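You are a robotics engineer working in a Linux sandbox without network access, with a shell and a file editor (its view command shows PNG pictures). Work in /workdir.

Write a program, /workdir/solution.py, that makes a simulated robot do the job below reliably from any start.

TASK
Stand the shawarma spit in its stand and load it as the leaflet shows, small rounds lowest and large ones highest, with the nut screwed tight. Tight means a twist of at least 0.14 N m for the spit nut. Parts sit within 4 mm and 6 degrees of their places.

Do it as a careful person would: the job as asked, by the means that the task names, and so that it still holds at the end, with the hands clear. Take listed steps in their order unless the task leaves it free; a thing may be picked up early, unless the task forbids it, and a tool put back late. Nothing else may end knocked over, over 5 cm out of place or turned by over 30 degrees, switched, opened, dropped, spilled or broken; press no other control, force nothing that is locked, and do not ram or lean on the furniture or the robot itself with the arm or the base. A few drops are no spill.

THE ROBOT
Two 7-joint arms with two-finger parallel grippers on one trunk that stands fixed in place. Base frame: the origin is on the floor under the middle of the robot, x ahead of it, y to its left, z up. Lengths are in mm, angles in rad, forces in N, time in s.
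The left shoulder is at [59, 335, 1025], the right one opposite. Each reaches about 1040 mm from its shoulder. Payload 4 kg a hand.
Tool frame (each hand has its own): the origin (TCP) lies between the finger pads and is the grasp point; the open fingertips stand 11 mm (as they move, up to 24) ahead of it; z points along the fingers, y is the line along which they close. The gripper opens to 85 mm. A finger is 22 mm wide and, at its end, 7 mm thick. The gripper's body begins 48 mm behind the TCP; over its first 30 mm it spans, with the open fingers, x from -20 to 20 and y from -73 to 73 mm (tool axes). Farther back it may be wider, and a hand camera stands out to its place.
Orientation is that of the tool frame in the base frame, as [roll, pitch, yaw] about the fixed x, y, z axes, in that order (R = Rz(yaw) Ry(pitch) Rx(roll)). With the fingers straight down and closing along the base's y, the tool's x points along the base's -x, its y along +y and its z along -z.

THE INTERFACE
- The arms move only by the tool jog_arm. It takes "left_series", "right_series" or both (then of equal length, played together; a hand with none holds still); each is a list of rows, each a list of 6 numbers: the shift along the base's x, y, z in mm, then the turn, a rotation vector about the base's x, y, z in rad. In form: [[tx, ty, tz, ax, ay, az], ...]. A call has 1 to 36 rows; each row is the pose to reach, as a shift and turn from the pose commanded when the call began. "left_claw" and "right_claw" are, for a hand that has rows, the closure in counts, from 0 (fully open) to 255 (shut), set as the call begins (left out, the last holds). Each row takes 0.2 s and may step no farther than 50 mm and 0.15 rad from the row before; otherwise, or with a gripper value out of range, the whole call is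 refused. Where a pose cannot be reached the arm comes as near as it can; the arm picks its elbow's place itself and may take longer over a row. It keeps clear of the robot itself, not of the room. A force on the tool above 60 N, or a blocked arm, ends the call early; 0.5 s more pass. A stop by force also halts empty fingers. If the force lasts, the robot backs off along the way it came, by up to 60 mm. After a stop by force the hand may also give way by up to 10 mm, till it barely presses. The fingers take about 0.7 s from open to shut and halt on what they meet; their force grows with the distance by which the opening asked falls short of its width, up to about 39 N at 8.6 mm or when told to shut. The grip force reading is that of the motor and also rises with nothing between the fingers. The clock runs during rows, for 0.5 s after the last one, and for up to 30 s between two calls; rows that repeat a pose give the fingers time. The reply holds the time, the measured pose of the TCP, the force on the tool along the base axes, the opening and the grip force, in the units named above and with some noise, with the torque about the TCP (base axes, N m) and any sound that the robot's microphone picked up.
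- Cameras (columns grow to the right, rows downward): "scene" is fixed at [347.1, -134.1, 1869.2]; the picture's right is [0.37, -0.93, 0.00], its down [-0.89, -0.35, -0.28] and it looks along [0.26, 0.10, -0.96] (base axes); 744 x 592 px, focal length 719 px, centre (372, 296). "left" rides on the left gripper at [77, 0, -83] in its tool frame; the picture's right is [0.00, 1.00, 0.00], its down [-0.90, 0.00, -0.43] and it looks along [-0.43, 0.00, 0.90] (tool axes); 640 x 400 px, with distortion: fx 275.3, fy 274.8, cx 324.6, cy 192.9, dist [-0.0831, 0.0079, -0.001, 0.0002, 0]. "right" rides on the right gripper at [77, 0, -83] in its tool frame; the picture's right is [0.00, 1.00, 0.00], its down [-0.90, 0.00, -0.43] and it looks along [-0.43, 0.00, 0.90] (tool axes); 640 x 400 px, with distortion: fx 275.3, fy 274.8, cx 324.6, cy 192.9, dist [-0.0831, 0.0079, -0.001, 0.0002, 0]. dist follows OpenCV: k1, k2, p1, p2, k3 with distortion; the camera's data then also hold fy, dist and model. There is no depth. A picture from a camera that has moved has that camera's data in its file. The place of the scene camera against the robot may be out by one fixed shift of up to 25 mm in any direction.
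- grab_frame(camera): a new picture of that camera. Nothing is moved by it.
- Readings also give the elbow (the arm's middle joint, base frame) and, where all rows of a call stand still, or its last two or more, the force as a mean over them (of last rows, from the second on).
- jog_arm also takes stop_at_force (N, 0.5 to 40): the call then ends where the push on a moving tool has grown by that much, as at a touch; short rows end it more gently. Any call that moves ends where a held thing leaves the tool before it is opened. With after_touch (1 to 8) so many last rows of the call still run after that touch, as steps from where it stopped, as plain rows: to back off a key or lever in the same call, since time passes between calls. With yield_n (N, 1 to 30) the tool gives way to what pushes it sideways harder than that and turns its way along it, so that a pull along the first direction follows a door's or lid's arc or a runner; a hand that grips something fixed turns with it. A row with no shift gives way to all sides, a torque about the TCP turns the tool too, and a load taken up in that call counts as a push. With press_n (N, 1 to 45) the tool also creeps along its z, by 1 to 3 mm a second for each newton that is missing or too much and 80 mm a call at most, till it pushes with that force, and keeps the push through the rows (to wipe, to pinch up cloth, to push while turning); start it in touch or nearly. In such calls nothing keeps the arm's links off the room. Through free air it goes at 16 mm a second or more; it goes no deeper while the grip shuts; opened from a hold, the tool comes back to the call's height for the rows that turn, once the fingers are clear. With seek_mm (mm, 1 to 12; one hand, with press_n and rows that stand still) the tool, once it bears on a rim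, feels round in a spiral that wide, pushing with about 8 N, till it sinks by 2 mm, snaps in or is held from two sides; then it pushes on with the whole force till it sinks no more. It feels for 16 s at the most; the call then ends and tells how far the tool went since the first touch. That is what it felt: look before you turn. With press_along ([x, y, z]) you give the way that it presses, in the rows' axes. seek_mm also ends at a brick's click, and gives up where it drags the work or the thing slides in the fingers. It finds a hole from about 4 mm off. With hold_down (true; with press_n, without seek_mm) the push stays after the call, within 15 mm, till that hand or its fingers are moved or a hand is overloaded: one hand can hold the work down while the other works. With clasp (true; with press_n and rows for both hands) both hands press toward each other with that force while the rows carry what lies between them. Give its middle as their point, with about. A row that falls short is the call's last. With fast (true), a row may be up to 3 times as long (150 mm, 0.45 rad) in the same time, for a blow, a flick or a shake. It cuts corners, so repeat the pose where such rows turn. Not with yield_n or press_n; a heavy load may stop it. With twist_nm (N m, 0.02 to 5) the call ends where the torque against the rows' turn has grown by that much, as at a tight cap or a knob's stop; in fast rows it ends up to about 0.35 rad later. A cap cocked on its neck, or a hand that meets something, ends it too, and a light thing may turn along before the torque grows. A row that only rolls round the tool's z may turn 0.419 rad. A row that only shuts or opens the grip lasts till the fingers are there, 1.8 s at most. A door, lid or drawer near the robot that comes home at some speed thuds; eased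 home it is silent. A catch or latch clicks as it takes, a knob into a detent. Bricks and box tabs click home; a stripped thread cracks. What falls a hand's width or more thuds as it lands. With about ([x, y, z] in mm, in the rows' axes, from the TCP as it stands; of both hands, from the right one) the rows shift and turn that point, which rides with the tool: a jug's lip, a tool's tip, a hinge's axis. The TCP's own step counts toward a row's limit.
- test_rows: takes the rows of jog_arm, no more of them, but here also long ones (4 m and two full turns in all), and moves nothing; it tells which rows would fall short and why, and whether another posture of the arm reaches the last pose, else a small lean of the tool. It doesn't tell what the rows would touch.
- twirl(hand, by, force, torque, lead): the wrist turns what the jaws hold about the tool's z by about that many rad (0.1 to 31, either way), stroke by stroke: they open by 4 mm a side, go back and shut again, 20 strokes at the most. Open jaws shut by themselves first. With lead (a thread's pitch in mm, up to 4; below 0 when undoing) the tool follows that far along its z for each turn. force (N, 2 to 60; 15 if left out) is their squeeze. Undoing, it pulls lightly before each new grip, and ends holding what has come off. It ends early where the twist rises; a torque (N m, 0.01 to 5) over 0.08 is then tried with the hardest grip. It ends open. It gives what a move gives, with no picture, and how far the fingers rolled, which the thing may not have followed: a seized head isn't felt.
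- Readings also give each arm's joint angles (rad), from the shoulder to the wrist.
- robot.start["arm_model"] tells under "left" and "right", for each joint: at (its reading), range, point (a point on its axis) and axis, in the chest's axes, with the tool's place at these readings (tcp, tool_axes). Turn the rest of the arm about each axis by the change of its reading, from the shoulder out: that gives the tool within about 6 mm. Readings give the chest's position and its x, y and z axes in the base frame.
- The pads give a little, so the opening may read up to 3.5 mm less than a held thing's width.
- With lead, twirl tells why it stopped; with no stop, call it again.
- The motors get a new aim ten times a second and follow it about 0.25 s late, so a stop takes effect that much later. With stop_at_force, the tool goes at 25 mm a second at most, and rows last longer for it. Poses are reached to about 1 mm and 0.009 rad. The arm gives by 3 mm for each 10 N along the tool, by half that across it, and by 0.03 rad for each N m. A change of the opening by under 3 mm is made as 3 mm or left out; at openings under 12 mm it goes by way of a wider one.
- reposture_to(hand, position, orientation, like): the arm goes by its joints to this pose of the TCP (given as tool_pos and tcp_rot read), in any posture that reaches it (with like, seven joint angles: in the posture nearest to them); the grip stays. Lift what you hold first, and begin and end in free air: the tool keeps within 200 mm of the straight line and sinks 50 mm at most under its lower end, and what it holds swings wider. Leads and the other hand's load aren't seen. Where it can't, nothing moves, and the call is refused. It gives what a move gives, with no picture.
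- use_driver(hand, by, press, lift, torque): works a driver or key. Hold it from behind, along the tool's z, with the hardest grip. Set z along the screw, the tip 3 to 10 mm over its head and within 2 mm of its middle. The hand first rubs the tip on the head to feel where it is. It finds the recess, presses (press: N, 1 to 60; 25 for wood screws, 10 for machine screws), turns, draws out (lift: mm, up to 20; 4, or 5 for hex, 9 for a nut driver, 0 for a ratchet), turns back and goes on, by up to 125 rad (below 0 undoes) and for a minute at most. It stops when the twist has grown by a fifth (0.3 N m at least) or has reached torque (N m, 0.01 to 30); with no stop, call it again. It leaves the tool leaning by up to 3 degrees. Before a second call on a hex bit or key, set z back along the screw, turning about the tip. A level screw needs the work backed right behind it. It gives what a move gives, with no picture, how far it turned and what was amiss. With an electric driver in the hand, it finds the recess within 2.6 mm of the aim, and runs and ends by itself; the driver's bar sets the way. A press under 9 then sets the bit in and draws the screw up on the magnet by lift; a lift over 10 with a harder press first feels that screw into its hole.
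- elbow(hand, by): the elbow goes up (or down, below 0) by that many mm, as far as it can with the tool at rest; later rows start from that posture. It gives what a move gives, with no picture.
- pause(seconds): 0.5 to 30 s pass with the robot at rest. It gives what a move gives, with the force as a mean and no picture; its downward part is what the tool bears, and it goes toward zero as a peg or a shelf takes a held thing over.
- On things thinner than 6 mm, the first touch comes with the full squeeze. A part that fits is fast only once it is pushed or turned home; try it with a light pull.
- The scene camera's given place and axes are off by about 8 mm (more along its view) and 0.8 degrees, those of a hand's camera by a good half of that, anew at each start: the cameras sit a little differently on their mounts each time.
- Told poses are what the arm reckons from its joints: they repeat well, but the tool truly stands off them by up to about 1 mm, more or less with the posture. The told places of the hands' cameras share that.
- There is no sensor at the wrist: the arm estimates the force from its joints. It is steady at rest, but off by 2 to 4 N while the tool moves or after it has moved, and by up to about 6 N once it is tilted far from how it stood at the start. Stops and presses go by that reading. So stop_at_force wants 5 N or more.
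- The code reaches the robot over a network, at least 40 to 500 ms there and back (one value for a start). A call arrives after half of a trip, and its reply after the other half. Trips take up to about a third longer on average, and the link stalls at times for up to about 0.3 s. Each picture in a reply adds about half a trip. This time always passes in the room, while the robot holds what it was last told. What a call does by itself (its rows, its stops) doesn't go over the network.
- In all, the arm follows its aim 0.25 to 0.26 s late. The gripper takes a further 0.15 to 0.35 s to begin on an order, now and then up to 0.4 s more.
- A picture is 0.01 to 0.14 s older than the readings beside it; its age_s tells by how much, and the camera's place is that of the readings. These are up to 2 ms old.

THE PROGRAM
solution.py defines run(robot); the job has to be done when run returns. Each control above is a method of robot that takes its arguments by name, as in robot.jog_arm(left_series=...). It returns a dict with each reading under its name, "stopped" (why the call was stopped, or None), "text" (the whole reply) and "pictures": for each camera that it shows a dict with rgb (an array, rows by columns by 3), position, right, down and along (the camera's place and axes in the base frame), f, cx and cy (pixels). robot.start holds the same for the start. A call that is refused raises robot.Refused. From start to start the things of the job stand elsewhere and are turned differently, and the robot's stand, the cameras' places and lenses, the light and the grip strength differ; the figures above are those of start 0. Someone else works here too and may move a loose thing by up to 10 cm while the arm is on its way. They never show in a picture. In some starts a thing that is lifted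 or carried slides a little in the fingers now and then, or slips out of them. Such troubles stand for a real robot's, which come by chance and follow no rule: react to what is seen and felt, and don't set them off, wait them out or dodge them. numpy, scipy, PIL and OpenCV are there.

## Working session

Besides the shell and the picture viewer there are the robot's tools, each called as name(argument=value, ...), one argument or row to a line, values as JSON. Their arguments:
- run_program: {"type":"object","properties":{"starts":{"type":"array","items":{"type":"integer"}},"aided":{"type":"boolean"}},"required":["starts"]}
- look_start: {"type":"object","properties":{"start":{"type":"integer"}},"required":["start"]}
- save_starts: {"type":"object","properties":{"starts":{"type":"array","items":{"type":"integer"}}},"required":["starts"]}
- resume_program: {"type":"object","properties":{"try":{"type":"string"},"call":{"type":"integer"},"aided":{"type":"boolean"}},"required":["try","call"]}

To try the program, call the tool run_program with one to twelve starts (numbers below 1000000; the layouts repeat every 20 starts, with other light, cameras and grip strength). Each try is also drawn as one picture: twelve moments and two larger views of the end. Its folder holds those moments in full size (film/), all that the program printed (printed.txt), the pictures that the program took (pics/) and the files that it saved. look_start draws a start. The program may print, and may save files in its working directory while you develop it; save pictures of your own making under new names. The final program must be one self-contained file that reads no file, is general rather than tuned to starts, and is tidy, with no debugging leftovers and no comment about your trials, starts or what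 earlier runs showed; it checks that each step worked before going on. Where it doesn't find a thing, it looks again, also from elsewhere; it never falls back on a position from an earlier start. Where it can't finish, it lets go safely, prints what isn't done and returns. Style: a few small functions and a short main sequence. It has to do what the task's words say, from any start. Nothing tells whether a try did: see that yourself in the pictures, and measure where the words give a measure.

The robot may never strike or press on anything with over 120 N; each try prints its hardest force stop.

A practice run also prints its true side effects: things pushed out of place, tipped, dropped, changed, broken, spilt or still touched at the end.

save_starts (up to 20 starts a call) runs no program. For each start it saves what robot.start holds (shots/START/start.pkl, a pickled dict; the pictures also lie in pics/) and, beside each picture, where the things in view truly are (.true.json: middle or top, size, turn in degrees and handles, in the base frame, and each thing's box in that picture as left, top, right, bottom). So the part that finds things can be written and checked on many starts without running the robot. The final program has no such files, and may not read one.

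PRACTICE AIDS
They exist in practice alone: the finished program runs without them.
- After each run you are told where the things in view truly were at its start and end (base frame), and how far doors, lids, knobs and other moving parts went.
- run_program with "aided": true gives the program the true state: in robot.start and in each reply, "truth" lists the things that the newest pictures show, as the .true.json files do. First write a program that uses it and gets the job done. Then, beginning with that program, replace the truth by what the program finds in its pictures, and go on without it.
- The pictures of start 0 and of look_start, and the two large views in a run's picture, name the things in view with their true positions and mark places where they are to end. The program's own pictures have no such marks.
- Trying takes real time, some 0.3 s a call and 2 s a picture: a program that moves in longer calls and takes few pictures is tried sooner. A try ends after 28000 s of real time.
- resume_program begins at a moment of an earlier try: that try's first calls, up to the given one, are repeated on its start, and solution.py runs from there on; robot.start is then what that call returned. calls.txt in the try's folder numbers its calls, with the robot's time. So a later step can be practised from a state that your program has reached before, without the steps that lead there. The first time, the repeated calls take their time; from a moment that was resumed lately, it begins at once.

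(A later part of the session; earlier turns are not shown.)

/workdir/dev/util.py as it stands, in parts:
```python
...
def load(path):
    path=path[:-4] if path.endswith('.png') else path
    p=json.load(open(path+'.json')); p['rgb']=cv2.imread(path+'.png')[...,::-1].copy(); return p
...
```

```bash
cd /workdir && ls && ls dev runs && cat dev/base.py && cat dev/e4.py
```

```text
dev
pics
runs
shots
solution.py
start0
v
dev:
base.py
cam.py
e1.py
e2.py
e3.py
e4.py
e5.py
kin.py
mont.py
t1.py
t2.py
t3.py
t4.py
t5.py
t6.py
util.py
vis.py

runs:
002_start0
003_start0
003_start18
004_start0
005_start0
006_start0
006_start3
import numpy as np, time, pickle, cv2
from scipy.spatial.transform import Rotation as Rot
np.set_printoptions(precision=2,suppress=True,linewidth=200)
UP=np.array([0,0,1.])
_f=[]
def log(*a):
    if not _f: _f.append(open('log.txt','w'))
    print(*a,file=_f[0],flush=True)
def unit(v):
    v=np.asarray(v,float); return v/np.linalg.norm(v)
def heading(az):
    return np.array([np.cos(np.radians(az)),np.sin(np.radians(az)),0])
def turn(v):
    return Rot.from_rotvec(v).as_matrix()
def leaning(az,tilt,roll=0):
    t=np.radians(tilt); h=heading(az)
    z,x=h*np.sin(t)-UP*np.cos(t),h*np.cos(t)+UP*np.sin(t)
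    return np.column_stack([x,np.cross(z,x),z])@turn([0,0,np.radians(roll)])
def claw(w): return int(np.clip(round(255*(1-w/85.)),0,255))
class Arm:
    def __init__(s,robot,side):
        s.robot,s.side=robot,side; s.sg=1 if side=='left' else -1; s.last=robot.start; s.sync()
    def sync(s):
        s.p,s.R=s.pose()
    def pose(s):
        return np.array(s.last[s.side+'_tool_pos']),Rot.from_euler('xyz',s.last[s.side+'_tcp_rot']).as_matrix()
    def path(s,way,step=40,swing=0.13):
        out=[];p,R=s.p,s.R
        for q,Q in way:
            q=p if q is None else np.asarray(q,float); Q=R if Q is None else Q
            w=Rot.from_matrix(Q@R.T).as_rotvec()
            n=max(1,int(np.ceil(max(np.linalg.norm(q-p)/step,np.linalg.norm(w)/swing))))
            out+=[(p+(q-p)*k/n,turn(w*k/n)@R) for k in range(1,n+1)]
            p,R=q,Q
        return out
    def go(s,p=None,R=None,step=40,swing=0.13,hold=0,**kw):
        P=s.path([(p,R)],step,swing); return play({s:P+P[-1:]*hold},**kw)
    def grip(s,c): return s.go(claws={s:c})
    def repost(s,p,R,like=None):
        kw={} if like is None else dict(like=[float(x) for x in like])
        s.last=s.robot.reposture_to(hand=s.side,position=[float(x) for x in p],orientation=[float(x) for x in Rot.from_matrix(R).as_euler('xyz')],**kw)
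        s.p,s.R=np.array(p,float),R
        return s.last
    def report(s,tag='',q=False):
        p,R=s.pose(); r=s.last; k=s.side
        log(tag,k[0],r['clock'],p,'e',(p-s.p).round(1),'F',r[k+'_wrist_force'],'M',r[k+'_moment'],'w',r[k+'_gripper_width'],r[k+'_grasp_force'],*((np.array(r[k+'_joint angles']),np.array(r[k+'_elbow']).astype(int)) if q else ()), *extra(r))
def extra(r):
    return [l[:150] for l in r['text'].split('\n') if not l.startswith(('left_','right_','clock','chest','left joints','right joints','stops so','stopped in'))]
def play(paths,claws={},**kw):
    n=max(len(P) for P in paths.values())
    for i in range(0,n,36):
        a={}
        for s,P in paths.items():
            Q=[P[min(k,len(P)-1)] for k in range(i,min(n,i+36))]
            a[s.side+'_series']=[[float(x) for x in np.r_[p-s.p,Rot.from_matrix(R@s.R.T).as_rotvec()]] for p,R in Q]
            if s in claws: a[s.side+'_claw']=int(claws[s])
            s.p,s.R=Q[-1]
        r=s.robot.jog_arm(**a,**kw)
        for s in paths: s.last=r
        if r['stopped'] or 'out of reach' in r['text']:
            log('STOPPED',(r['stopped'] or 'reach')[:90])
            for s in paths: s.sync()
            break
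    return r
LIKE=[-0.2,0.1,-0.35,2.2,-0.3,-0.3,0.3]
def truth(r,*names):
    for t in r.get('truth',[]):
        if any(n in t['name'] for n in names): log('   truth',t['name'],t['centre'],t['yaw'],t['tilt'],t['foot_top_z'])
AX=np.array([690,0,0.])
def run(robot):
    L,R=Arm(robot,'left'),Arm(robot,'right'); both=(L,R)
    home=lambda a:([580,a.sg*270,1080],leaning(-a.sg*15,65))
    def watch(a):
        Q=leaning(-a.sg*28,25); return (AX+[0,0,1215]-Q@[77,0,-83],Q)
    play({a:a.path([([380,a.sg*330,1150],None)]) for a in both})
    for a in both:
        a.repost(*home(a),LIKE)
    def shot(a): return robot.grab_frame(camera=a.side)
    Q=leaning(-25,55)
    play({L:L.path([([570,200,1080],Q),([625,170,850]-Q[:,2]*70,Q)]),R:R.path([([600,-140,880],leaning(50,70))])})
    L.go([625,170,850]-Q[:,2]*8,step=20)
    L.grip(255); L.report('grip')
    L.go(L.p+[0,0,45],step=10)
    L.go(L.p+[65,-170,0],step=30); L.report('over',1); truth(shot(R),'sha')
    L.go(L.p-[0,0,60],step=5,stop_at_force=8); L.report('in'); truth(shot(R),'sha')
    L.go(L.p-[0,0,20],step=3,stop_at_force=25); L.report('in'); truth(shot(R),'sha')
    for i in range(3): L.go(L.p+[0,0,2],step=1); L.report('pull')
    L.go(L.p-[0,0,20],step=3,stop_at_force=15); L.report('in')
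    p=L.p
    for d in (2,4,-2,-4):
        L.go(p+Q[:,1]*d); L.report('side')
    L.go(p)
    L.grip(0)
    L.go(L.p-Q[:,2]*60+[0,0,90]); truth(shot(L),'sha')
    play({L:L.path([([590,60,1090],None),watch(L)]),R:R.path([home(R)])}); L.report('watch',1); shot(L)
    top=782; worker=R
    for y,r,t,nm in [(-194,41,6,'foot'),(-286,43,14,'small'),(286,43,14,'small'),(194,48,14,'fat'),(240,53,14,'medium')]:
        a=L if y>0 else R; b=R if y>0 else L
        if a is not worker:
            play({a:a.path([([590,a.sg*120,1110],leaning(-a.sg*25,45)),home(a)]),b:b.path([([590,b.sg*120,1110],leaning(-b.sg*25,45))])}); b.go(*watch(b)); worker=a; b.report('watch',1)
        c=np.array([760,y,746+r]); Q=leaning(0,60); s=r-1
        play({a:a.path([(c-Q[:,2]*(s+50)+[0,0,90],Q),(c-Q[:,2]*(s+50),Q)])},claws={a:claw(t+7)}); a.report(nm,1); shot(a)
        a.go(c-Q[:,2]*s,step=5,stop_at_force=10); a.report('at'); shot(a)
        a.grip(255); a.report('grip')
        a.go(a.p+[0,0,40],step=10); 
        H=leaning(-a.sg*28,90,-a.sg*90); over=AX+[0,0,1008+8+t/2]-H[:,2]*s
        play({a:a.path([(a.p+[-20,0,110],Q),([640,a.sg*170,over[2]+8],H),(over+[0,0,8],H),(over,H)],step=35)}); a.report('over',1); truth(shot(b),nm,'sha'); shot(a)
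        a.go(a.p-[0,0,45],step=5,stop_at_force=7); a.report('on')
        if a.last['stopped']: shot(a); return
        a.go(np.r_[a.p[:2],max(850,top+t/2+26)],step=5,stop_at_force=15); a.report('down',1); shot(a)
        a.grip(claw(85 if top+t/2+26<820 else t+16)); a.report('open')
        a.go(a.p-H[:,2]*40,step=8); a.report('out'); truth(shot(a),nm,'sha'); top+=t
        play({a:a.path([([620,a.sg*130,980],H),home(a)])})
    shot(b)
```

```bash
cd /workdir && cat dev/vis.py && cat dev/util.py && cat dev/mont.py && cat dev/kin.py && cat dev/e5.py
```

```text
import itertools
import cv2
import numpy as np
from scipy.optimize import least_squares
from scipy.spatial.transform import Rotation as Rot
UP=np.array([0,0,1.])
def unit(v):
    v=np.asarray(v,float); return v/np.linalg.norm(v,axis=-1,keepdims=True)
def heading(az):
    return np.array([np.cos(np.radians(az)),np.sin(np.radians(az)),0])
def turn(v):
    return Rot.from_rotvec(v).as_matrix()
class View:
    def __init__(self, pic, mount=np.zeros(6)):
        self.rgb = pic['rgb']
        self.img = cv2.GaussianBlur(self.rgb.astype(np.float32), (0, 0), 0.6)
        u, _, vt = np.linalg.svd(np.array([pic['right'], pic['down'], pic['along']], float))
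        self.told = np.array(pic['position'], float), u @ vt
        self.K = np.array([[pic['f'], 0, pic['cx']], [0, pic.get('fy', pic['f']), pic['cy']], [0, 0, 1.]])
        self.dist = np.array(pic.get('dist', np.zeros(5)), float)
        self.remount(mount)
    def remount(self, mount):
        at, axes = self.told
        self.at, self.axes = at + mount[:3] @ axes, turn(mount[3:]).T @ axes
    def project(self, points):
        q = (np.asarray(points, float) - self.at) @ self.axes.T
        depth = np.maximum(q[..., 2], 1e-3)
        x, y = np.clip(q[..., 0] / depth, -2, 2), np.clip(q[..., 1] / depth, -2, 2)
        k1, k2, p1, p2, k3 = self.dist
        r = x * x + y * y
        g = 1 + r * (k1 + r * (k2 + r * k3))
        x, y = x * g + 2 * p1 * x * y + p2 * (r + 2 * x * x), y * g + p1 * (r + 2 * y * y) + 2 * p2 * x * y
        return np.stack([x, y], -1) * self.K.diagonal()[:2] + self.K[:2, 2]
    def rays(self, px):
        px = np.asarray(px, float)
        flat = cv2.undistortPointsIter(px.reshape(-1, 1, 2), self.K, self.dist, None, None, (3, 30, 1e-9))
        return unit(np.concatenate([flat.reshape(px.shape), np.ones(px.shape[:-1] + (1,))], -1)) @ self.axes
    def sample(self, px, img=None):
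        return cv2.remap(self.img if img is None else img, px.astype(np.float32), None, cv2.INTER_LINEAR, borderMode=cv2.BORDER_REPLICATE)
    def inside(self, px):
        return ((px > 2) & (px < np.array(self.rgb.shape[1::-1]) - 3)).all(-1)

def circle(centre, r, normal=UP, n=48):
    a = unit(np.cross(normal, [1, 0, 0] if abs(normal[0]) < 0.8 else [0, 1, 0])); b = np.cross(normal, a)
    t = np.linspace(0, 2 * np.pi, n, endpoint=False)[:, None]
    return np.stack([centre + r * (np.cos(t) * a + np.sin(t) * b), np.cos(t) * b - np.sin(t) * a], 1)
def segment(a, b, n=10):
    t = np.linspace(0.12, 0.88, n)[:, None]
    return np.stack([a + t * (b - a), np.tile(unit(b - a), (n, 1))], 1)
def square(centre, side, yaw, n=10):
    c = [centre + heading(yaw + 45 + 90 * k) * side / 2 ** 0.5 for k in range(5)]
    return np.concatenate([segment(a, b, n) for a, b in zip(c, c[1:])])
def seen_edges(view, edges):
    px = view.project(edges[..., 0, :])
    along = unit(view.project(edges[..., 0, :] + 0.5 * edges[..., 1, :]) - px + 1e-9)
    return px, along[..., ::-1] * [1, -1]
def nearest_edges(view, edges, reach):
    px, across = seen_edges(view, edges)
    s = np.arange(-reach - 1, reach + 1.01, 0.25)
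    line = view.sample(px[:, None] + s[:, None] * across[:, None])
    slope = np.linalg.norm(line[:, 4:] - line[:, :-4], axis=-1); s = s[2:-2]
    peak = np.zeros_like(slope); peak[:,1:-1] = (slope[:, 1:-1] >= slope[:, 2:]) & (slope[:, 1:-1] >= slope[:, :-2])
    k = np.clip((peak * np.sqrt(slope) * np.exp(-0.5 * (s / (0.8*reach)) ** 2)).argmax(1), 2, len(s) - 3); i = np.arange(len(k))
    lo, mid, hi = slope[i, k - 2], slope[i, k], slope[i, k + 2]
    shift = s[k] + np.clip(0.25 * (lo - hi) / np.minimum(lo - 2 * mid + hi, -1e-3), -0.5, 0.5)
    weight = mid ** 2 / (mid ** 2 + 8 ** 2) * view.inside(px) * peak[i, k]
    return px + shift[:, None] * across, across, weight
def fit_edges(views, model, x, reaches=(6, 4, 2.5, 2), prior=None):
    x = x0 = np.array(x, float)
    for reach in reaches:
        found = [nearest_edges(v, model(x, v), reach) for v in views]
        def misses(x):
            return np.concatenate([((v.project(model(x, v)[:, 0]) - px) * across).sum(1) for v, (px, across, _) in zip(views, found)])
        weight = np.concatenate([f[2] for f in found])
        x = least_squares(lambda x: np.r_[misses(x) * weight, (x - x0) * (0.01 if prior is None else prior)], x, loss='cauchy', f_scale=reach / 5, max_nfev=12).x
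    shown = sum(v.inside(f[0]).sum() for v, f in zip(views, found))
    return x, (weight * (abs(misses(x)) < 1)).sum() / max(shown, 1)

def ray_gaps(a, b, in_a, in_b):
    da, db, base = in_a @ a.axes, in_b @ b.axes, b.at - a.at
    n = np.cross(da, db); sine2 = (n * n).sum(1) + 1e-12
    sa, sb = (np.cross(base, db) * n).sum(1) / sine2, (np.cross(base, da) * n).sum(1) / sine2
    return a.K[0, 0] * (n @ base) / np.sqrt(sine2) / np.hypot(sa, sb), np.minimum(sa, sb), np.sqrt(sine2)
def calibrate(shots):
    "shots: list of (side, view)"
    sift = cv2.SIFT_create(1500, contrastThreshold=0.015, enable_precise_upscale=True)
    marks = []
    for _, v in shots:
        spots, looks = sift.detectAndCompute(cv2.cvtColor(v.rgb, cv2.COLOR_RGB2GRAY), None)
        marks.append((v, v.rays([s.pt for s in spots]) @ v.axes.T, looks))
    pairs = []
    for (a, in_a, looks_a), (b, in_b, looks_b) in itertools.combinations(marks, 2):
        m = np.array([(p.queryIdx, p.trainIdx) for p, q in cv2.BFMatcher().knnMatch(looks_a, looks_b, 2) if p.distance < 0.7 * q.distance], int).reshape(-1, 2)
        gap, depth, sine = ray_gaps(a, b, in_a[m[:, 0]], in_b[m[:, 1]])
        m = m[(abs(gap) < 12) & (depth > 140) & (depth < 900) & (sine > 0.04)]
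        pairs.append((a, b, in_a[m[:, 0]], in_b[m[:, 1]]))
    def gaps(x):
        for side, v in shots: v.remount(x[:6] if side == 'left' else x[6:])
        return np.concatenate([ray_gaps(*p)[0] for p in pairs])
    x = np.zeros(12)
    for scale in (2, 0.3):
        x = least_squares(gaps, x, loss='cauchy', f_scale=scale, x_scale=np.tile([1, 1, 1, .003, .003, .003], 2)).x
    return {'left': x[:6], 'right': x[6:]}, (abs(gaps(x)) < 0.5).sum()
import json,glob,cv2,numpy as np
from mont import mont
np.set_printoptions(precision=2,suppress=True,linewidth=200)
def load(path):
    path=path[:-4] if path.endswith('.png') else path
    p=json.load(open(path+'.json')); p['rgb']=cv2.imread(path+'.png')[...,::-1].copy(); return p
def files(run,pat='*t'): return [f for f in sorted(glob.glob(f'{run}/pics/{pat}.png')) if not f.split('/')[-1].startswith('000')]
def side(f): return f.split('_')[-1][:-4]
def overlay(v,pts,size=380,margin=12):
    px=v.project(pts); lo,hi=px.min(0)-margin,px.max(0)+margin; c=(lo+hi)/2; k=size/max(hi-lo)
    M=np.array([[k,0,size/2-k*c[0]],[0,k,size/2-k*c[1]]])
    im=cv2.warpAffine(np.ascontiguousarray(v.rgb[...,::-1]),M,(size,size),flags=cv2.INTER_CUBIC)
    for p in px@M[:,:2].T+M[:,2]: cv2.circle(im,tuple(np.round(p).astype(int).tolist()),1,(0,255,0),-1)
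    return im
import sys,cv2,numpy as np
def mont(files,out,cols=2,scale=1.0):
    ims=[cv2.imread(f) if isinstance(f,str) else f for f in files]
    h=max(i.shape[0] for i in ims); w=max(i.shape[1] for i in ims)
    o=[]
    for f,i in zip(files,ims):
        c=np.zeros((h,w,3),np.uint8); c[:i.shape[0],:i.shape[1]]=i
        if scale!=1: c=cv2.resize(c,None,fx=scale,fy=scale,interpolation=cv2.INTER_CUBIC if scale>1 else cv2.INTER_AREA)
        if isinstance(f,str): cv2.putText(c,f.split('/')[-1][:-4],(4,14),0,0.5,(0,255,0),1)
        o.append(c)
    while len(o)%cols: o.append(np.zeros_like(o[0]))
    cv2.imwrite(out,np.vstack([np.hstack(o[i:i+cols]) for i in range(0,len(o),cols)]))
if __name__=='__main__':
    mont(sys.argv[4:],sys.argv[1],int(sys.argv[2]),float(sys.argv[3]))
import numpy as np, pickle
from scipy.spatial.transform import Rotation as Rot
from scipy.optimize import least_squares
def fk(m,q,chest=np.array([0,0,1024.8])):
    R=np.eye(3); t=np.zeros(3); pts=[]
    for a,p,d in zip(m['axis'],m['point'],np.array(q)-m['at']):
        a=np.array(a);p=np.array(p)
        pts.append(R@p+t+chest)
        Ri=Rot.from_rotvec(a*d).as_matrix()
        t=R@(p-Ri@p)+t; R=R@Ri
    return R@np.array(m['tcp'])+t+chest, R@np.array(m['tool_axes']).T, np.array(pts)
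def ik(m,p,R,q0,elb=None,w=0.02):
    lo,hi=np.array(m['range']).T
    def f(q):
        P,Q,pts=fk(m,q)
        r=[P-p,300*Rot.from_matrix(Q@R.T).as_rotvec(),0.5*(q-q0)]
        if elb is not None: r.append(w*(pts[3]-elb))
        return np.concatenate(r)
    s=least_squares(f,np.clip(q0,lo+1e-3,hi-1e-3),bounds=(lo,hi))
    return s.x,np.linalg.norm(s.fun[:6])
def run(robot):
    L,R=Arm(robot,'left'),Arm(robot,'right'); both=(L,R)
    hard=robot.start['left_tool_pos'][0]>470
    T={t['name']:np.array(t['centre']) for t in robot.start['truth']}
    home=lambda a:([580,a.sg*270,1080],leaning(-a.sg*15,65))
    play({a:a.path([([380,a.sg*330,1150],None)]) for a in both})
    a=R; a.repost(*home(a),LIKE)
    def squeeze(nm,ws):
        out=[]
        for w in ws:
            r=a.grip(claw(w)); out.append((w,r['right_gripper_width'],r['right_grasp_force']))
        log(nm,out)
    for y,r,t,nm in [(-286,43,14,'small'),(-332,48,14,'fat'),(-378,53,14,'medium'),(-240,63,14,'large')]:
        c=np.array([760,y,746+r]); Q=leaning(0,60); s=r-1
        play({a:a.path([(c-Q[:,2]*(s+50)+[0,0,30],Q),(c-Q[:,2]*(s+50),Q)])},claws={a:claw(t+7)})
        a.go(c-Q[:,2]*s,step=10)
        squeeze(nm,[0] if hard else {'small':[13],'fat':[11],'medium':[9],'large':[7]}[nm])
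        a.go(hold=6); a.report()
        a.grip(claw(t+7)); a.go(c-Q[:,2]*(s+50),step=15)
    a.go(a.p+[0,0,60])
    for nm,d,h in (('cored tomato',53,34),('onion half',54,20)):
        c=T[nm]; Q=leaning(20,35); p=np.r_[c[:2],743 if h<30 else 748]-Q@[-11,0,21]
        play({a:a.path([(p+[0,0,120],Q),(p+[0,0,60],Q)])},claws={a:claw(72)}); robot.grab_frame(camera='right')
        a.go(p,step=10); a.report(nm,1)
        squeeze(nm,[0] if hard else [d+3,d-1])
        robot.grab_frame(camera='right')
        a.go(p+[0,0,15],step=5); truth(robot.grab_frame(camera='right'),nm); a.go(p,step=5); a.report()
        a.grip(claw(72)); a.go(p+[0,0,120])
```

View /workdir/start0/pics/000_scene.png

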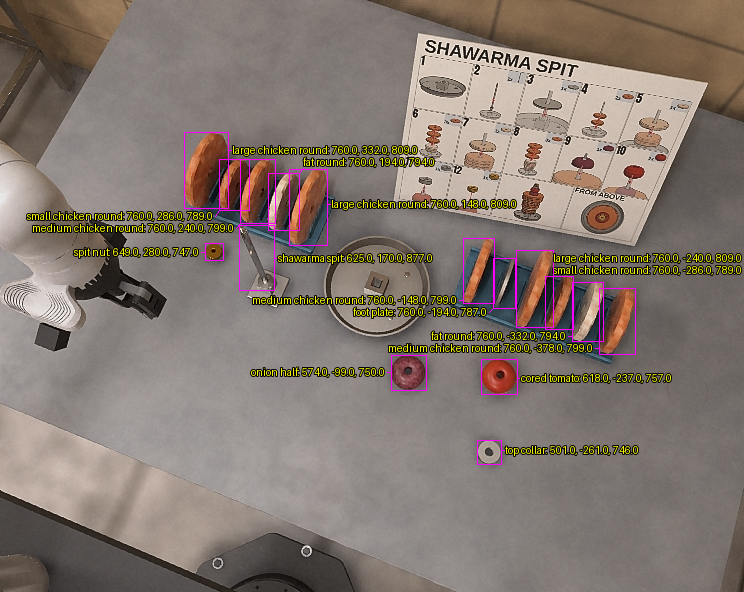

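```bash
cd /workdir && ls runs/006_start0 runs/006_start0/pics runs/005_start0 runs/005_start0/pics && cat runs/005_start0/log.txt | cut -c1-260 | head -90; python3 dev/mont.py v/a.png 2 1 runs/006_start3/pics/00[1-6]_right.png 2>&1 | tail -1
```

```text
runs/005_start0:
calls.txt
film
film.png
log.txt
pics
printed.txt
solution.py

runs/005_start0/pics:
000_left.json
000_left.png
000_right.json
000_right.png
000_scene.json
000_scene.png
013_right.json
013_right.png
016_right.json
016_right.png
018_right.json
018_right.png
033_left.json
033_left.png
036_left.json
036_left.png
038_right.json
038_right.png
041_right.json
041_right.png
046_left.json
046_left.png
047_right.json
047_right.png
051_right.json
051_right.png
054_right.json
054_right.png
058_right.json
058_right.png
061_right.json
061_right.png
066_left.json
066_left.png
067_right.json
067_right.png
071_right.json
071_right.png
074_right.json
074_right.png
081_left.json
081_left.png
083_left.json
083_left.png
089_right.json
089_right.png
090_left.json
090_left.png
093_left.json
093_left.png
097_left.json
097_left.png
100_left.json
100_left.png
103_left.json
103_left.png
108_right.json
108_right.png
109_left.json
109_left.png
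112_left.json
112_left.png
115_left.json
115_left.png
119_left.json
119_left.png
121_left.json
121_left.png
126_right.json
126_right.png
127_left.json
127_left.png
130_left.json
130_left.png
133_left.json
133_left.png
136_right.json
136_right.png

runs/006_start0:
calls.txt
film
film.png
log.txt
pics
printed.txt
solution.py

runs/006_start0/pics:
000_left.json
000_left.png
000_right.json
000_right.png
000_scene.json
000_scene.png
039_right.json
039_right.png
042_right.json
042_right.png
045_right.json
045_right.png
051_right.json
051_right.png
055_right.json
055_right.png
058_right.json
058_right.png
grip l 32.5 [618.8 172.6 854.8] e [-0.3 -0.2  0.2] F [1.8, 0.8, 1.4] M [0.06, 0.52, -0.02] w 9.5 38.3
over l 36.5 [683.8   2.5 899.4] e [-0.3 -0.3 -0.2] F [0.8, 0.1, -1.1] M [-0.04, 0.38, 0.14] w 9.5 38.6 [ 0.45  0.73 -0.09  1.83 -0.26 -0.4   0.24] [ 314  212 1339]
   truth shawarma spit [689.0, -1.0, 922.0] -90.0 0 [791.0, 1053.0]
STOPPED stopped in row 11 (left hand): the force on the tool changed by as much as was asked; the 
in l 40.1 [684.3   2.7 854.9] e [0. 0. 0.] F [0.4, 0.5, 2.5] M [0.06, 0.58, 0.09] w 9.5 39.1
   truth shawarma spit [690.0, -1.0, 877.0] -90.0 0 [746.0, 1008.0]
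in l 42.8 [686.    1.6 854.6] e [ 1.7 -1.1 19.7] F [-5.8, 4.0, 23.9] M [0.12, 0.51, 0.06] w 9.5 38.8
   truth shawarma spit [693.0, -2.0, 877.0] -90.0 2 [746.0, 1009.0]
pull l 44.5 [686.    1.6 854.6] e [ 1.7 -1.1 17.7] F [-4.2, 3.3, 21.5] M [0.1, 0.44, 0.07] w 9.5 38.6
pull l 45.8 [686.    1.5 854.6] e [ 1.7 -1.2 15.7] F [-3.0, 2.8, 18.9] M [0.05, 0.39, 0.04] w 9.5 38.8
pull l 47.0 [686.1   1.5 854.6] e [ 1.8 -1.2 13.7] F [-2.1, 2.2, 16.4] M [0.04, 0.34, 0.05] w 9.5 38.7
STOPPED stopped in row 6 (left hand): the force on the tool changed by as much as was asked; the c
in l 48.9 [686.3   1.6 853.5] e [0. 0. 0.] F [1.9, 1.0, 0.4] M [-0.01, 0.37, -0.06] w 9.5 38.6
side l 50.0 [686.2   1.2 853.5] e [0.7 1.4 0. ] F [1.5, 1.9, 0.4] M [0.12, 0.33, 0.03] w 9.5 38.8
side l 51.0 [686.1   0.7 853.6] e [1.5 2.7 0.1] F [2.3, 4.1, 0.4] M [0.08, 0.34, -0.03] w 9.5 38.5
side l 52.0 [686.4   1.7 853.5] e [-0.7 -1.7  0. ] F [-0.7, -1.5, -0.3] M [-0.08, 0.5, 0.1] w 9.5 38.0
side l 53.2 [686.4   2.7 853.4] e [-1.6 -2.5 -0.1] F [-2.4, -3.9, -0.3] M [-0.22, 0.29, 0.23] w 9.5 38.7
   truth shawarma spit [690.0, 0.0, 877.0] -90.0 0 [746.0, 1008.0]
watch l 61.5 [ 660.1   16.5 1107.9] e [0.7 0.2 0.7] F [0.2, 1.2, 1.7] M [-0.14, 0.33, -0.15] w 84.8 0.2 [ 0.58  0.59  0.23  0.95 -0.17  1.19  0.1 ] [ 259  205 1374]
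foot r 65.1 [ 681.2 -194.2  831.6] e [-0.9 -0.2 -0.4] F [-2.2, -0.9, 0.6] M [0.02, -0.03, -0.08] w 13.3 0.0 [ 0.26  0.88 -0.15  2.09 -0.46 -0.93  0.21] [ 374 -253 1293]
at r 68.5 [ 725.3 -194.4  806.8] e [-0.1 -0.4 -0.2] F [-5.8, 1.2, 0.6] M [-0.3, -0.22, -0.35] w 13.3 0.0
grip r 70.4 [ 725.3 -194.4  807.2] e [-0.1 -0.4  0.2] F [-5.6, 1.1, 0.6] M [-0.3, -0.21, -0.37] w 6.0 38.7
over r 77.5 [ 654.1  -18.1 1018.7] e [-0.6  0.7 -0.3] F [-1.6, 0.0, -0.1] M [0.02, 0.19, -0.66] w 6.0 38.6 [-0.18  1.12 -1.02  2.13  0.04 -1.35 -0.7 ] [ 430 -406 1211]
   truth shawarma spit [690.0, 0.0, 877.0] -90.0 0 [746.0, 1008.0]
   truth foot plate [689.0, 1.0, 1019.0] 88.0 180 [1016.0, 1023.0]
on r 81.0 [654.1 -19.1 973.8] e [-0.6 -0.3 -0.2] F [-3.9, -0.9, 2.5] M [-0.2, 0.65, -0.62] w 6.0 38.2
down r 86.9 [654.1 -19.1 849.6] e [-0.6 -0.3 -0.4] F [-3.1, -0.4, 1.2] M [-0.13, 0.5, -0.53] w 6.0 38.3 [-0.1   1.51 -0.78  2.    0.37 -1.52 -0.74] [ 477 -381 1056]
open r 89.3 [654.2 -19.3 849.6] e [-0.5 -0.5 -0.4] F [-2.9, -0.5, 1.8] M [-0.09, 0.45, -0.5] w 85.2 0.3
out r 91.1 [619.2 -38.3 850.1] e [-0.2 -0.7  0.1] F [-3.2, -0.4, 1.5] M [0.03, 0.43, -0.82] w 85.2 0.0
   truth shawarma spit [690.0, 0.0, 877.0] -90.0 0 [746.0, 1008.0]
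   truth foot plate [690.0, 0.0, 783.0] 86.0 180 [780.0, 786.0]
small r 98.5 [ 680.1 -285.8  834.6] e [-0.2  0.2 -0.4] F [-3.7, 0.5, 1.0] M [-0.15, 0.03, -0.31] w 21.2 0.1 [ 0.01  0.87 -0.16  2.16 -0.2  -0.95  0.17] [ 380 -332 1297]
at r 101.8 [ 723.6 -286.1  810.3] e [-0.  -0.1  0.3] F [-3.3, -0.2, 2.2] M [-0.22, 0.19, -0.29] w 21.2 0.2
grip r 103.9 [ 723.3 -286.1  810.2] e [-0.3 -0.1  0.2] F [-3.2, -0.1, 2.2] M [-0.22, 0.2, -0.31] w 11.2 38.9
over r 111.2 [ 652.5  -19.7 1022.6] e [-0.4  0.  -0.4] F [-3.5, 0.1, 0.9] M [-0.14, 0.27, -0.63] w 10.9 38.8 [-0.19  1.13 -1.04  2.14  0.03 -1.35 -0.68] [ 429 -411 1211]
   truth shawarma spit [690.0, 0.0, 877.0] -90.0 0 [746.0, 1008.0]
   truth small chicken round [760.0, 286.0, 789.0] 90.0 90 [746.0, 832.0]
   truth small chicken round [690.0, 0.0, 1024.0] 88.0 179 [1016.0, 1031.0]
on r 114.7 [652.2 -20.4 978. ] e [-0.7 -0.7  0. ] F [-4.2, 0.2, 0.9] M [-0.06, 0.37, -0.61] w 10.9 39.3
down r 120.8 [652.5 -19.8 849.3] e [-0.4 -0.1 -0.7] F [-2.3, -0.4, 1.7] M [-0.08, 0.47, -0.52] w 10.9 38.9 [-0.11  1.52 -0.79  2.    0.37 -1.53 -0.72] [ 477 -383 1052]
open r 122.9 [652.6 -19.9 849.7] e [-0.3 -0.2 -0.3] F [-2.1, -0.5, 1.8] M [-0.1, 0.49, -0.48] w 29.6 0.3
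out r 124.7 [617.3 -39.4 849.8] e [-0.3 -0.9 -0.2] F [-3.7, 1.8, 1.6] M [0.03, 0.3, -0.97] w 29.6 0.1
   truth shawarma spit [690.0, 0.0, 877.0] -90.0 0 [746.0, 1008.0]
   truth small chicken round [760.0, 286.0, 789.0] 90.0 90 [746.0, 832.0]
   truth small chicken round [689.0, -1.0, 792.0] 85.0 180 [785.0, 799.0]
watch r 137.4 [ 659.2  -17.3 1107.6] e [-0.2 -1.   0.4] F [-3.1, -0.8, 1.3] M [0.03, -0.22, -0.26] w 29.6 0.0 [ 0.13  0.7  -0.84  0.94  0.63  1.25 -0.3 ] [ 325 -304 1351]
small l 140.1 [680.7 285.9 834.6] e [ 0.4 -0.1 -0.4] F [1.1, -0.5, 1.8] M [0.0, 0.53, 0.21] w 21.6 0.1 [ 0.65  1.    0.77  2.18 -2.92  0.94  2.39] [ 347  117 1247]
at l 143.4 [724.  285.9 810.3] e [ 0.4 -0.1  0.3] F [0.3, -0.9, 1.9] M [0.05, 0.53, 0.25] w 21.6 0.0
grip l 145.3 [724.1 285.9 810.6] e [ 0.5 -0.1  0.6] F [1.1, -0.3, 0.8] M [0.1, 0.33, 0.15] w 10.9 38.7
STOPPED reach
over l 155.2 [ 652.9   27.5 1033.1] e [0. 0. 0.] F [0.6, 0.7, -1.7] M [0.06, 0.44, -0.09] w 10.4 39.1 [ 1.25  1.21  1.31  2.2  -3.05  1.38  0.42] [ 196  -42 1169] left hand out of reach, approached as far as the arm can: row 22 (row 22: joint 5 at its end (1 i
   truth shawarma spit [690.0, 0.0, 877.0] -90.0 0 [746.0, 1008.0]
   truth small chicken round [690.0, 7.0, 1032.0] -88.0 1 [1024.0, 1040.0]
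   truth small chicken round [689.0, -1.0, 792.0] 85.0 180 [785.0, 799.0]
STOPPED reach
on l 158.1 [ 654.    29.3 1019.6] e [0. 0. 0.] F [2.1, -1.3, -1.3] M [0.05, 0.33, 0.01] w 10.4 39.1 left hand out of reach, approached as far as the arm can: row 4 (row 4: joint 5 at its end (1 is at the shoulder); short by 7.0 mm and 0.017 rad)
STOPPED stopped in row 6 (left hand): the force on the tool changed by as much as was asked; the c
down l 161.2 [ 654.1   28.1 1011.3] e [0. 0. 0.] F [1.2, -0.5, 1.1] M [0.27, 0.6, 0.03] w 9.5 38.9 [ 0.35  0.82 -0.11  2.16 -3.05  1.43  1.63] [ 351  230 1312]
open l 163.2 [ 654.1   28.  1011.1] e [ 0.  -0.1 -0.2] F [1.3, -0.8, 1.5] M [0.26, 0.6, 0.03] w 30.4 0.1
out l 165.1 [ 619.2   47.2 1011.2] e [ 0.4  0.3 -0.1] F [1.7, -1.2, 1.5] M [0.28, 0.58, 0.16] w 30.4 0.0 heard: thud
   truth shawarma spit [690.0, 0.0, 877.0] -90.0 0 [746.0, 1008.0]
   truth small chicken round [741.0, 84.0, 761.0] -25.0 157 [737.0, 785.0]
   truth small chicken round [691.0, -1.0, 792.0] 89.0 180 [785.0, 799.0]
fat l 172.3 [676.1 194.2 842.3] e [ 0.1  0.2 -0.2] F [2.6, 0.2, 2.2] M [0.16, 0.57, 0.05] w 21.2 0.0 [ 1.06  1.16  1.06  2.13 -2.9   0.77  1.98] [ 256   -4 1187]
at l 175.6 [719.8 194.1 816.8] e [ 0.5  0.1 -0.7] F [0.9, 0.0, 0.4] M [-0.04, 0.35, 0.17] w 21.2 0.1
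grip l 177.5 [719.6 194.  817. ] e [ 0.3  0.  -0.5] F [0.7, 0.0, 0.4] M [-0.04, 0.36, 0.16] w 10.4 38.9
STOPPED reach
over l 185.8 [ 648.7   27.8 1031.9] e [0. 0. 0.] F [2.5, -1.4, -0.8] M [0.2, 0.51, 0.11] w 9.5 38.6 [ 1.29  1.36  1.46  2.21 -3.06  1.38  0.21] [ 182  -64 1107] left hand out of reach, approached as far as the arm can: row 22 (row 22: joint 5 at its end (1 is 
   truth shawarma spit [690.0, 0.0, 877.0] -90.0 0 [746.0, 1008.0]
   truth fat round [690.0, 7.0, 1031.0] -88.0 1 [1023.0, 1039.0]
   truth fat round [760.0, -332.0, 794.0] 90.0 90 [746.0, 842.0]
STOPPED reach
on l 188.2 [ 648.7   29.8 1021.8] e [0. 0. 0.] F [2.6, -1.1, 2.0] M [0.11, 0.94, 0.06] w 9.5 38.5 left hand out of reach, approached as far as the arm can: row 3 (row 3: joint 5 at its end (1 is at the shoulder); short by 5.0 mm and 0.017 rad)
STOPPED reach
down l 190.0 [ 649.9   31.4 1013.1] e [0. 0. 0.] F [2.5, -0.1, 5.3] M [0.08, 0.62, 0.01] w 9.2 39.2 [ 0.85  0.84  0.58  2.2  -3.06  1.4   1.14] [ 274   97 1302] left hand out of reach, approached as far as the arm can: row 4 (row 4: joint 5 at its end (1 is at
open l 192.6 [ 649.8   31.5 1013.3] e [-0.1  0.1  0.2] F [2.0, -0.2, 1.1] M [0.14, 0.6, -0.09] w 29.9 0.1 heard: thud
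out l 194.4 [ 614.4   49.6 1008.4] e [-0.2 -0.6 -4.7] F [2.5, -0.7, 0.7] M [0.08, 0.61, -0.06] w 29.9 0.0
   truth shawarma spit [690.0, 0.0, 877.0] -90.0 0 [746.0, 1008.0]
   truth fat round [767.0, 85.0, 766.0] -41.0 158 [740.0, 792.0]
   truth fat round [760.0, -332.0, 794.0] 90.0 90 [746.0, 842.0]
medium l 201.6 [671.4 239.9 844.6] e [-0.3 -0.1 -5.4] F [1.6, -1.0, 2.1] M [0.02, 0.63, 0.25] w 20.7 0.1 [ 1.06  1.32  1.28  2.19 -2.71  0.97  1.7 ] [ 269  -21 1122]
at l 204.9 [714.6 239.5 819.7] e [-0.4 -0.5 -5.3] F [1.1, -0.1, 0.7] M [0.0, 0.4, -0.02] w 20.7 0.1
grip l 207.0 [714.5 239.3 820.2] e [-0.5 -0.7 -4.8] F [1.1, -0.1, 0.9] M [0.01, 0.4, -0.02] w 11.6 38.8
STOPPED reach
over l 214.2 [ 643.1   41.6 1027. ] e [0. 0. 0.] F [2.6, 0.4, -1.2] M [0.15, 0.49, -0.25] w 11.2 39.2 [ 1.05  0.93  0.91  2.24 -3.06  1.4   0.87] [ 234   39 1274] left hand out of reach, approached as far as the arm can: row 22 (row 22: joint 5 at its end (1 i
   truth shawarma spit [690.0, 0.0, 877.0] -90.0 0 [746.0, 1008.0]
   truth medium chicken round [689.0, 22.0, 1026.0] -88.0 1 [1017.0, 1034.0]
   truth medium chicken round [760.0, -148.0, 799.0] 180.0 90 [746.0, 852.0]
   truth medium chicken round [760.0, -378.0, 799.0] 180.0 90 [746.0, 852.0]
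STOPPED reach
AttributeError: 'NoneType' object has no attribute 'shape'
```

```bash
cd /workdir && ls runs/006_start3/pics; python3 dev/mont.py v/a.png 2 1 runs/006_start3/pics/0[3-9]*_right.png
```

```text
000_left.json
000_left.png
000_right.json
000_right.png
000_scene.json
000_scene.png
037_right.json
037_right.png
042_right.json
042_right.png
044_right.json
044_right.png
050_right.json
050_right.png
055_right.json
055_right.png
057_right.json
057_right.png
```

View /workdir/v/a.png

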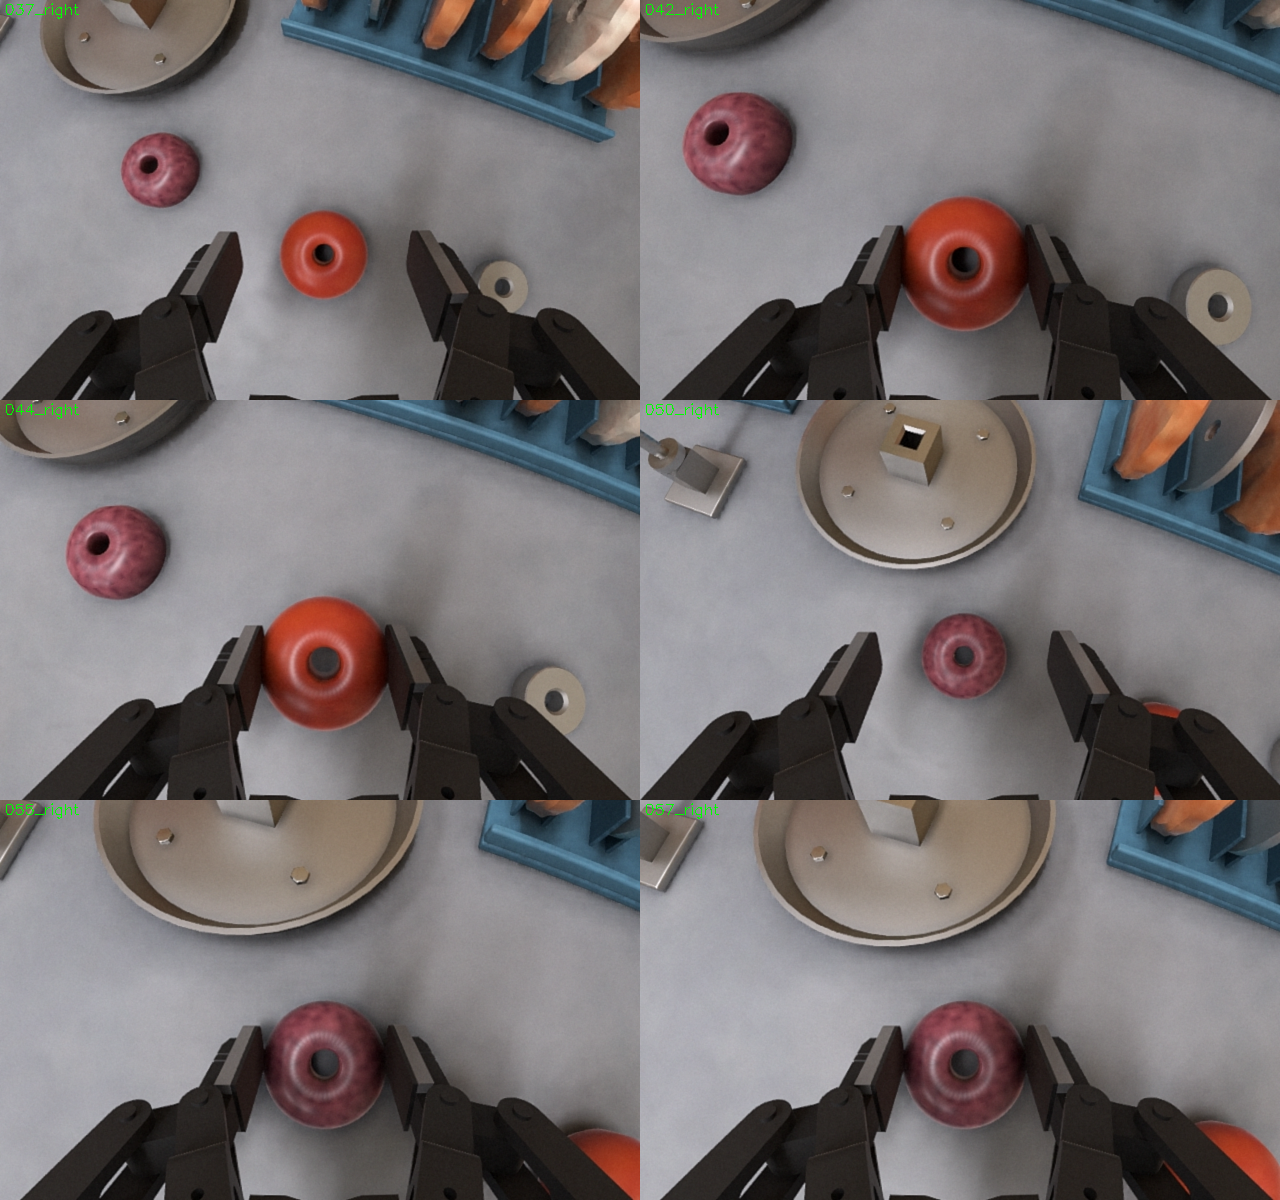

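```bash
cd /workdir && P=runs/005_start0/pics; python3 dev/mont.py v/a.png 2 1 $P/036_left.png $P/058_right.png $P/066_left.png $P/067_right.png $P/074_right.png $P/081_left.png; cat runs/006_start3/log.txt | cut -c1-250; python3 -c "
import pickle
s=pickle.load(open('shots/0/start.pkl','rb')); print(s['arm_model']['left']['range'])"
```

```text
small [(13, 13.7, 3.0)]
 r 20.9 [ 723.7 -285.9  809.9] e [ 0.1  0.1 -0.1] F [-1.1, -1.4, 1.0] M [0.1, -0.06, 0.29] w 13.7 2.9
fat [(11, 13.3, 10.0)]
 r 29.7 [ 719.2 -332.4  817.5] e [-0.1 -0.4  0. ] F [-1.2, 0.1, -0.1] M [0.11, -0.32, 0.05] w 13.3 10.7
medium [(9, 13.3, 20.1)]
 r 38.6 [ 715.1 -377.8  825.2] e [0.1 0.2 0.2] F [-0.3, 0.8, -0.9] M [0.01, -0.18, 0.0] w 13.3 20.0
large [(7, 12.9, 34.8)]
 r 48.8 [ 706.7 -240.1  840.4] e [ 0.4 -0.1  0.4] F [1.2, 0.5, -0.2] M [-0.03, -0.04, 0.1] w 12.9 35.2
cored tomato r 56.8 [ 547.9 -217.7  771.1] e [-0.2  0.3 -0.4] F [-0.7, -0.2, 1.8] M [0.07, -0.16, 0.1] w 72.2 0.1 [-0.1   0.78 -0.34  2.26 -0.18 -0.47  0.46] [ 352 -364 1326]
cored tomato [(56, 56.2, 0.1), (52, 52.3, 2.0)]
   truth cored tomato [552.0, -217.0, 771.0] -100.0 0 [754.0, 788.0]
 r 62.2 [ 548.3 -218.2  772.1] e [ 0.2 -0.2  0.6] F [0.0, -0.1, -0.4] M [0.15, -0.28, 0.03] w 52.3 2.1
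onion half r 68.6 [564.  -82.4 766.7] e [-0.1  0.6  0.2] F [0.1, -1.2, 0.8] M [0.18, -0.03, 0.31] w 72.5 0.1 [ 0.45  0.79 -0.08  2.07 -0.4  -0.35  0.28] [ 332 -205 1320]
onion half [(57, 57.7, 0.0), (53, 54.2, 6.1)]
   truth onion half [567.0, -82.0, 765.0] -55.0 0 [755.0, 775.0]
 r 73.9 [564.1 -82.1 766.7] e [-0.   0.9  0.2] F [0.5, -0.9, 0.6] M [0.2, -0.09, 0.35] w 55.0 6.8
[[-3.05433, 3.05433], [-2.19911, 2.19911], [-3.05433, 3.05433], [0.03491, 2.53073], [-3.05433, 3.05433], [-2.04204, 2.04204], [-3.05433, 3.05433]]
```

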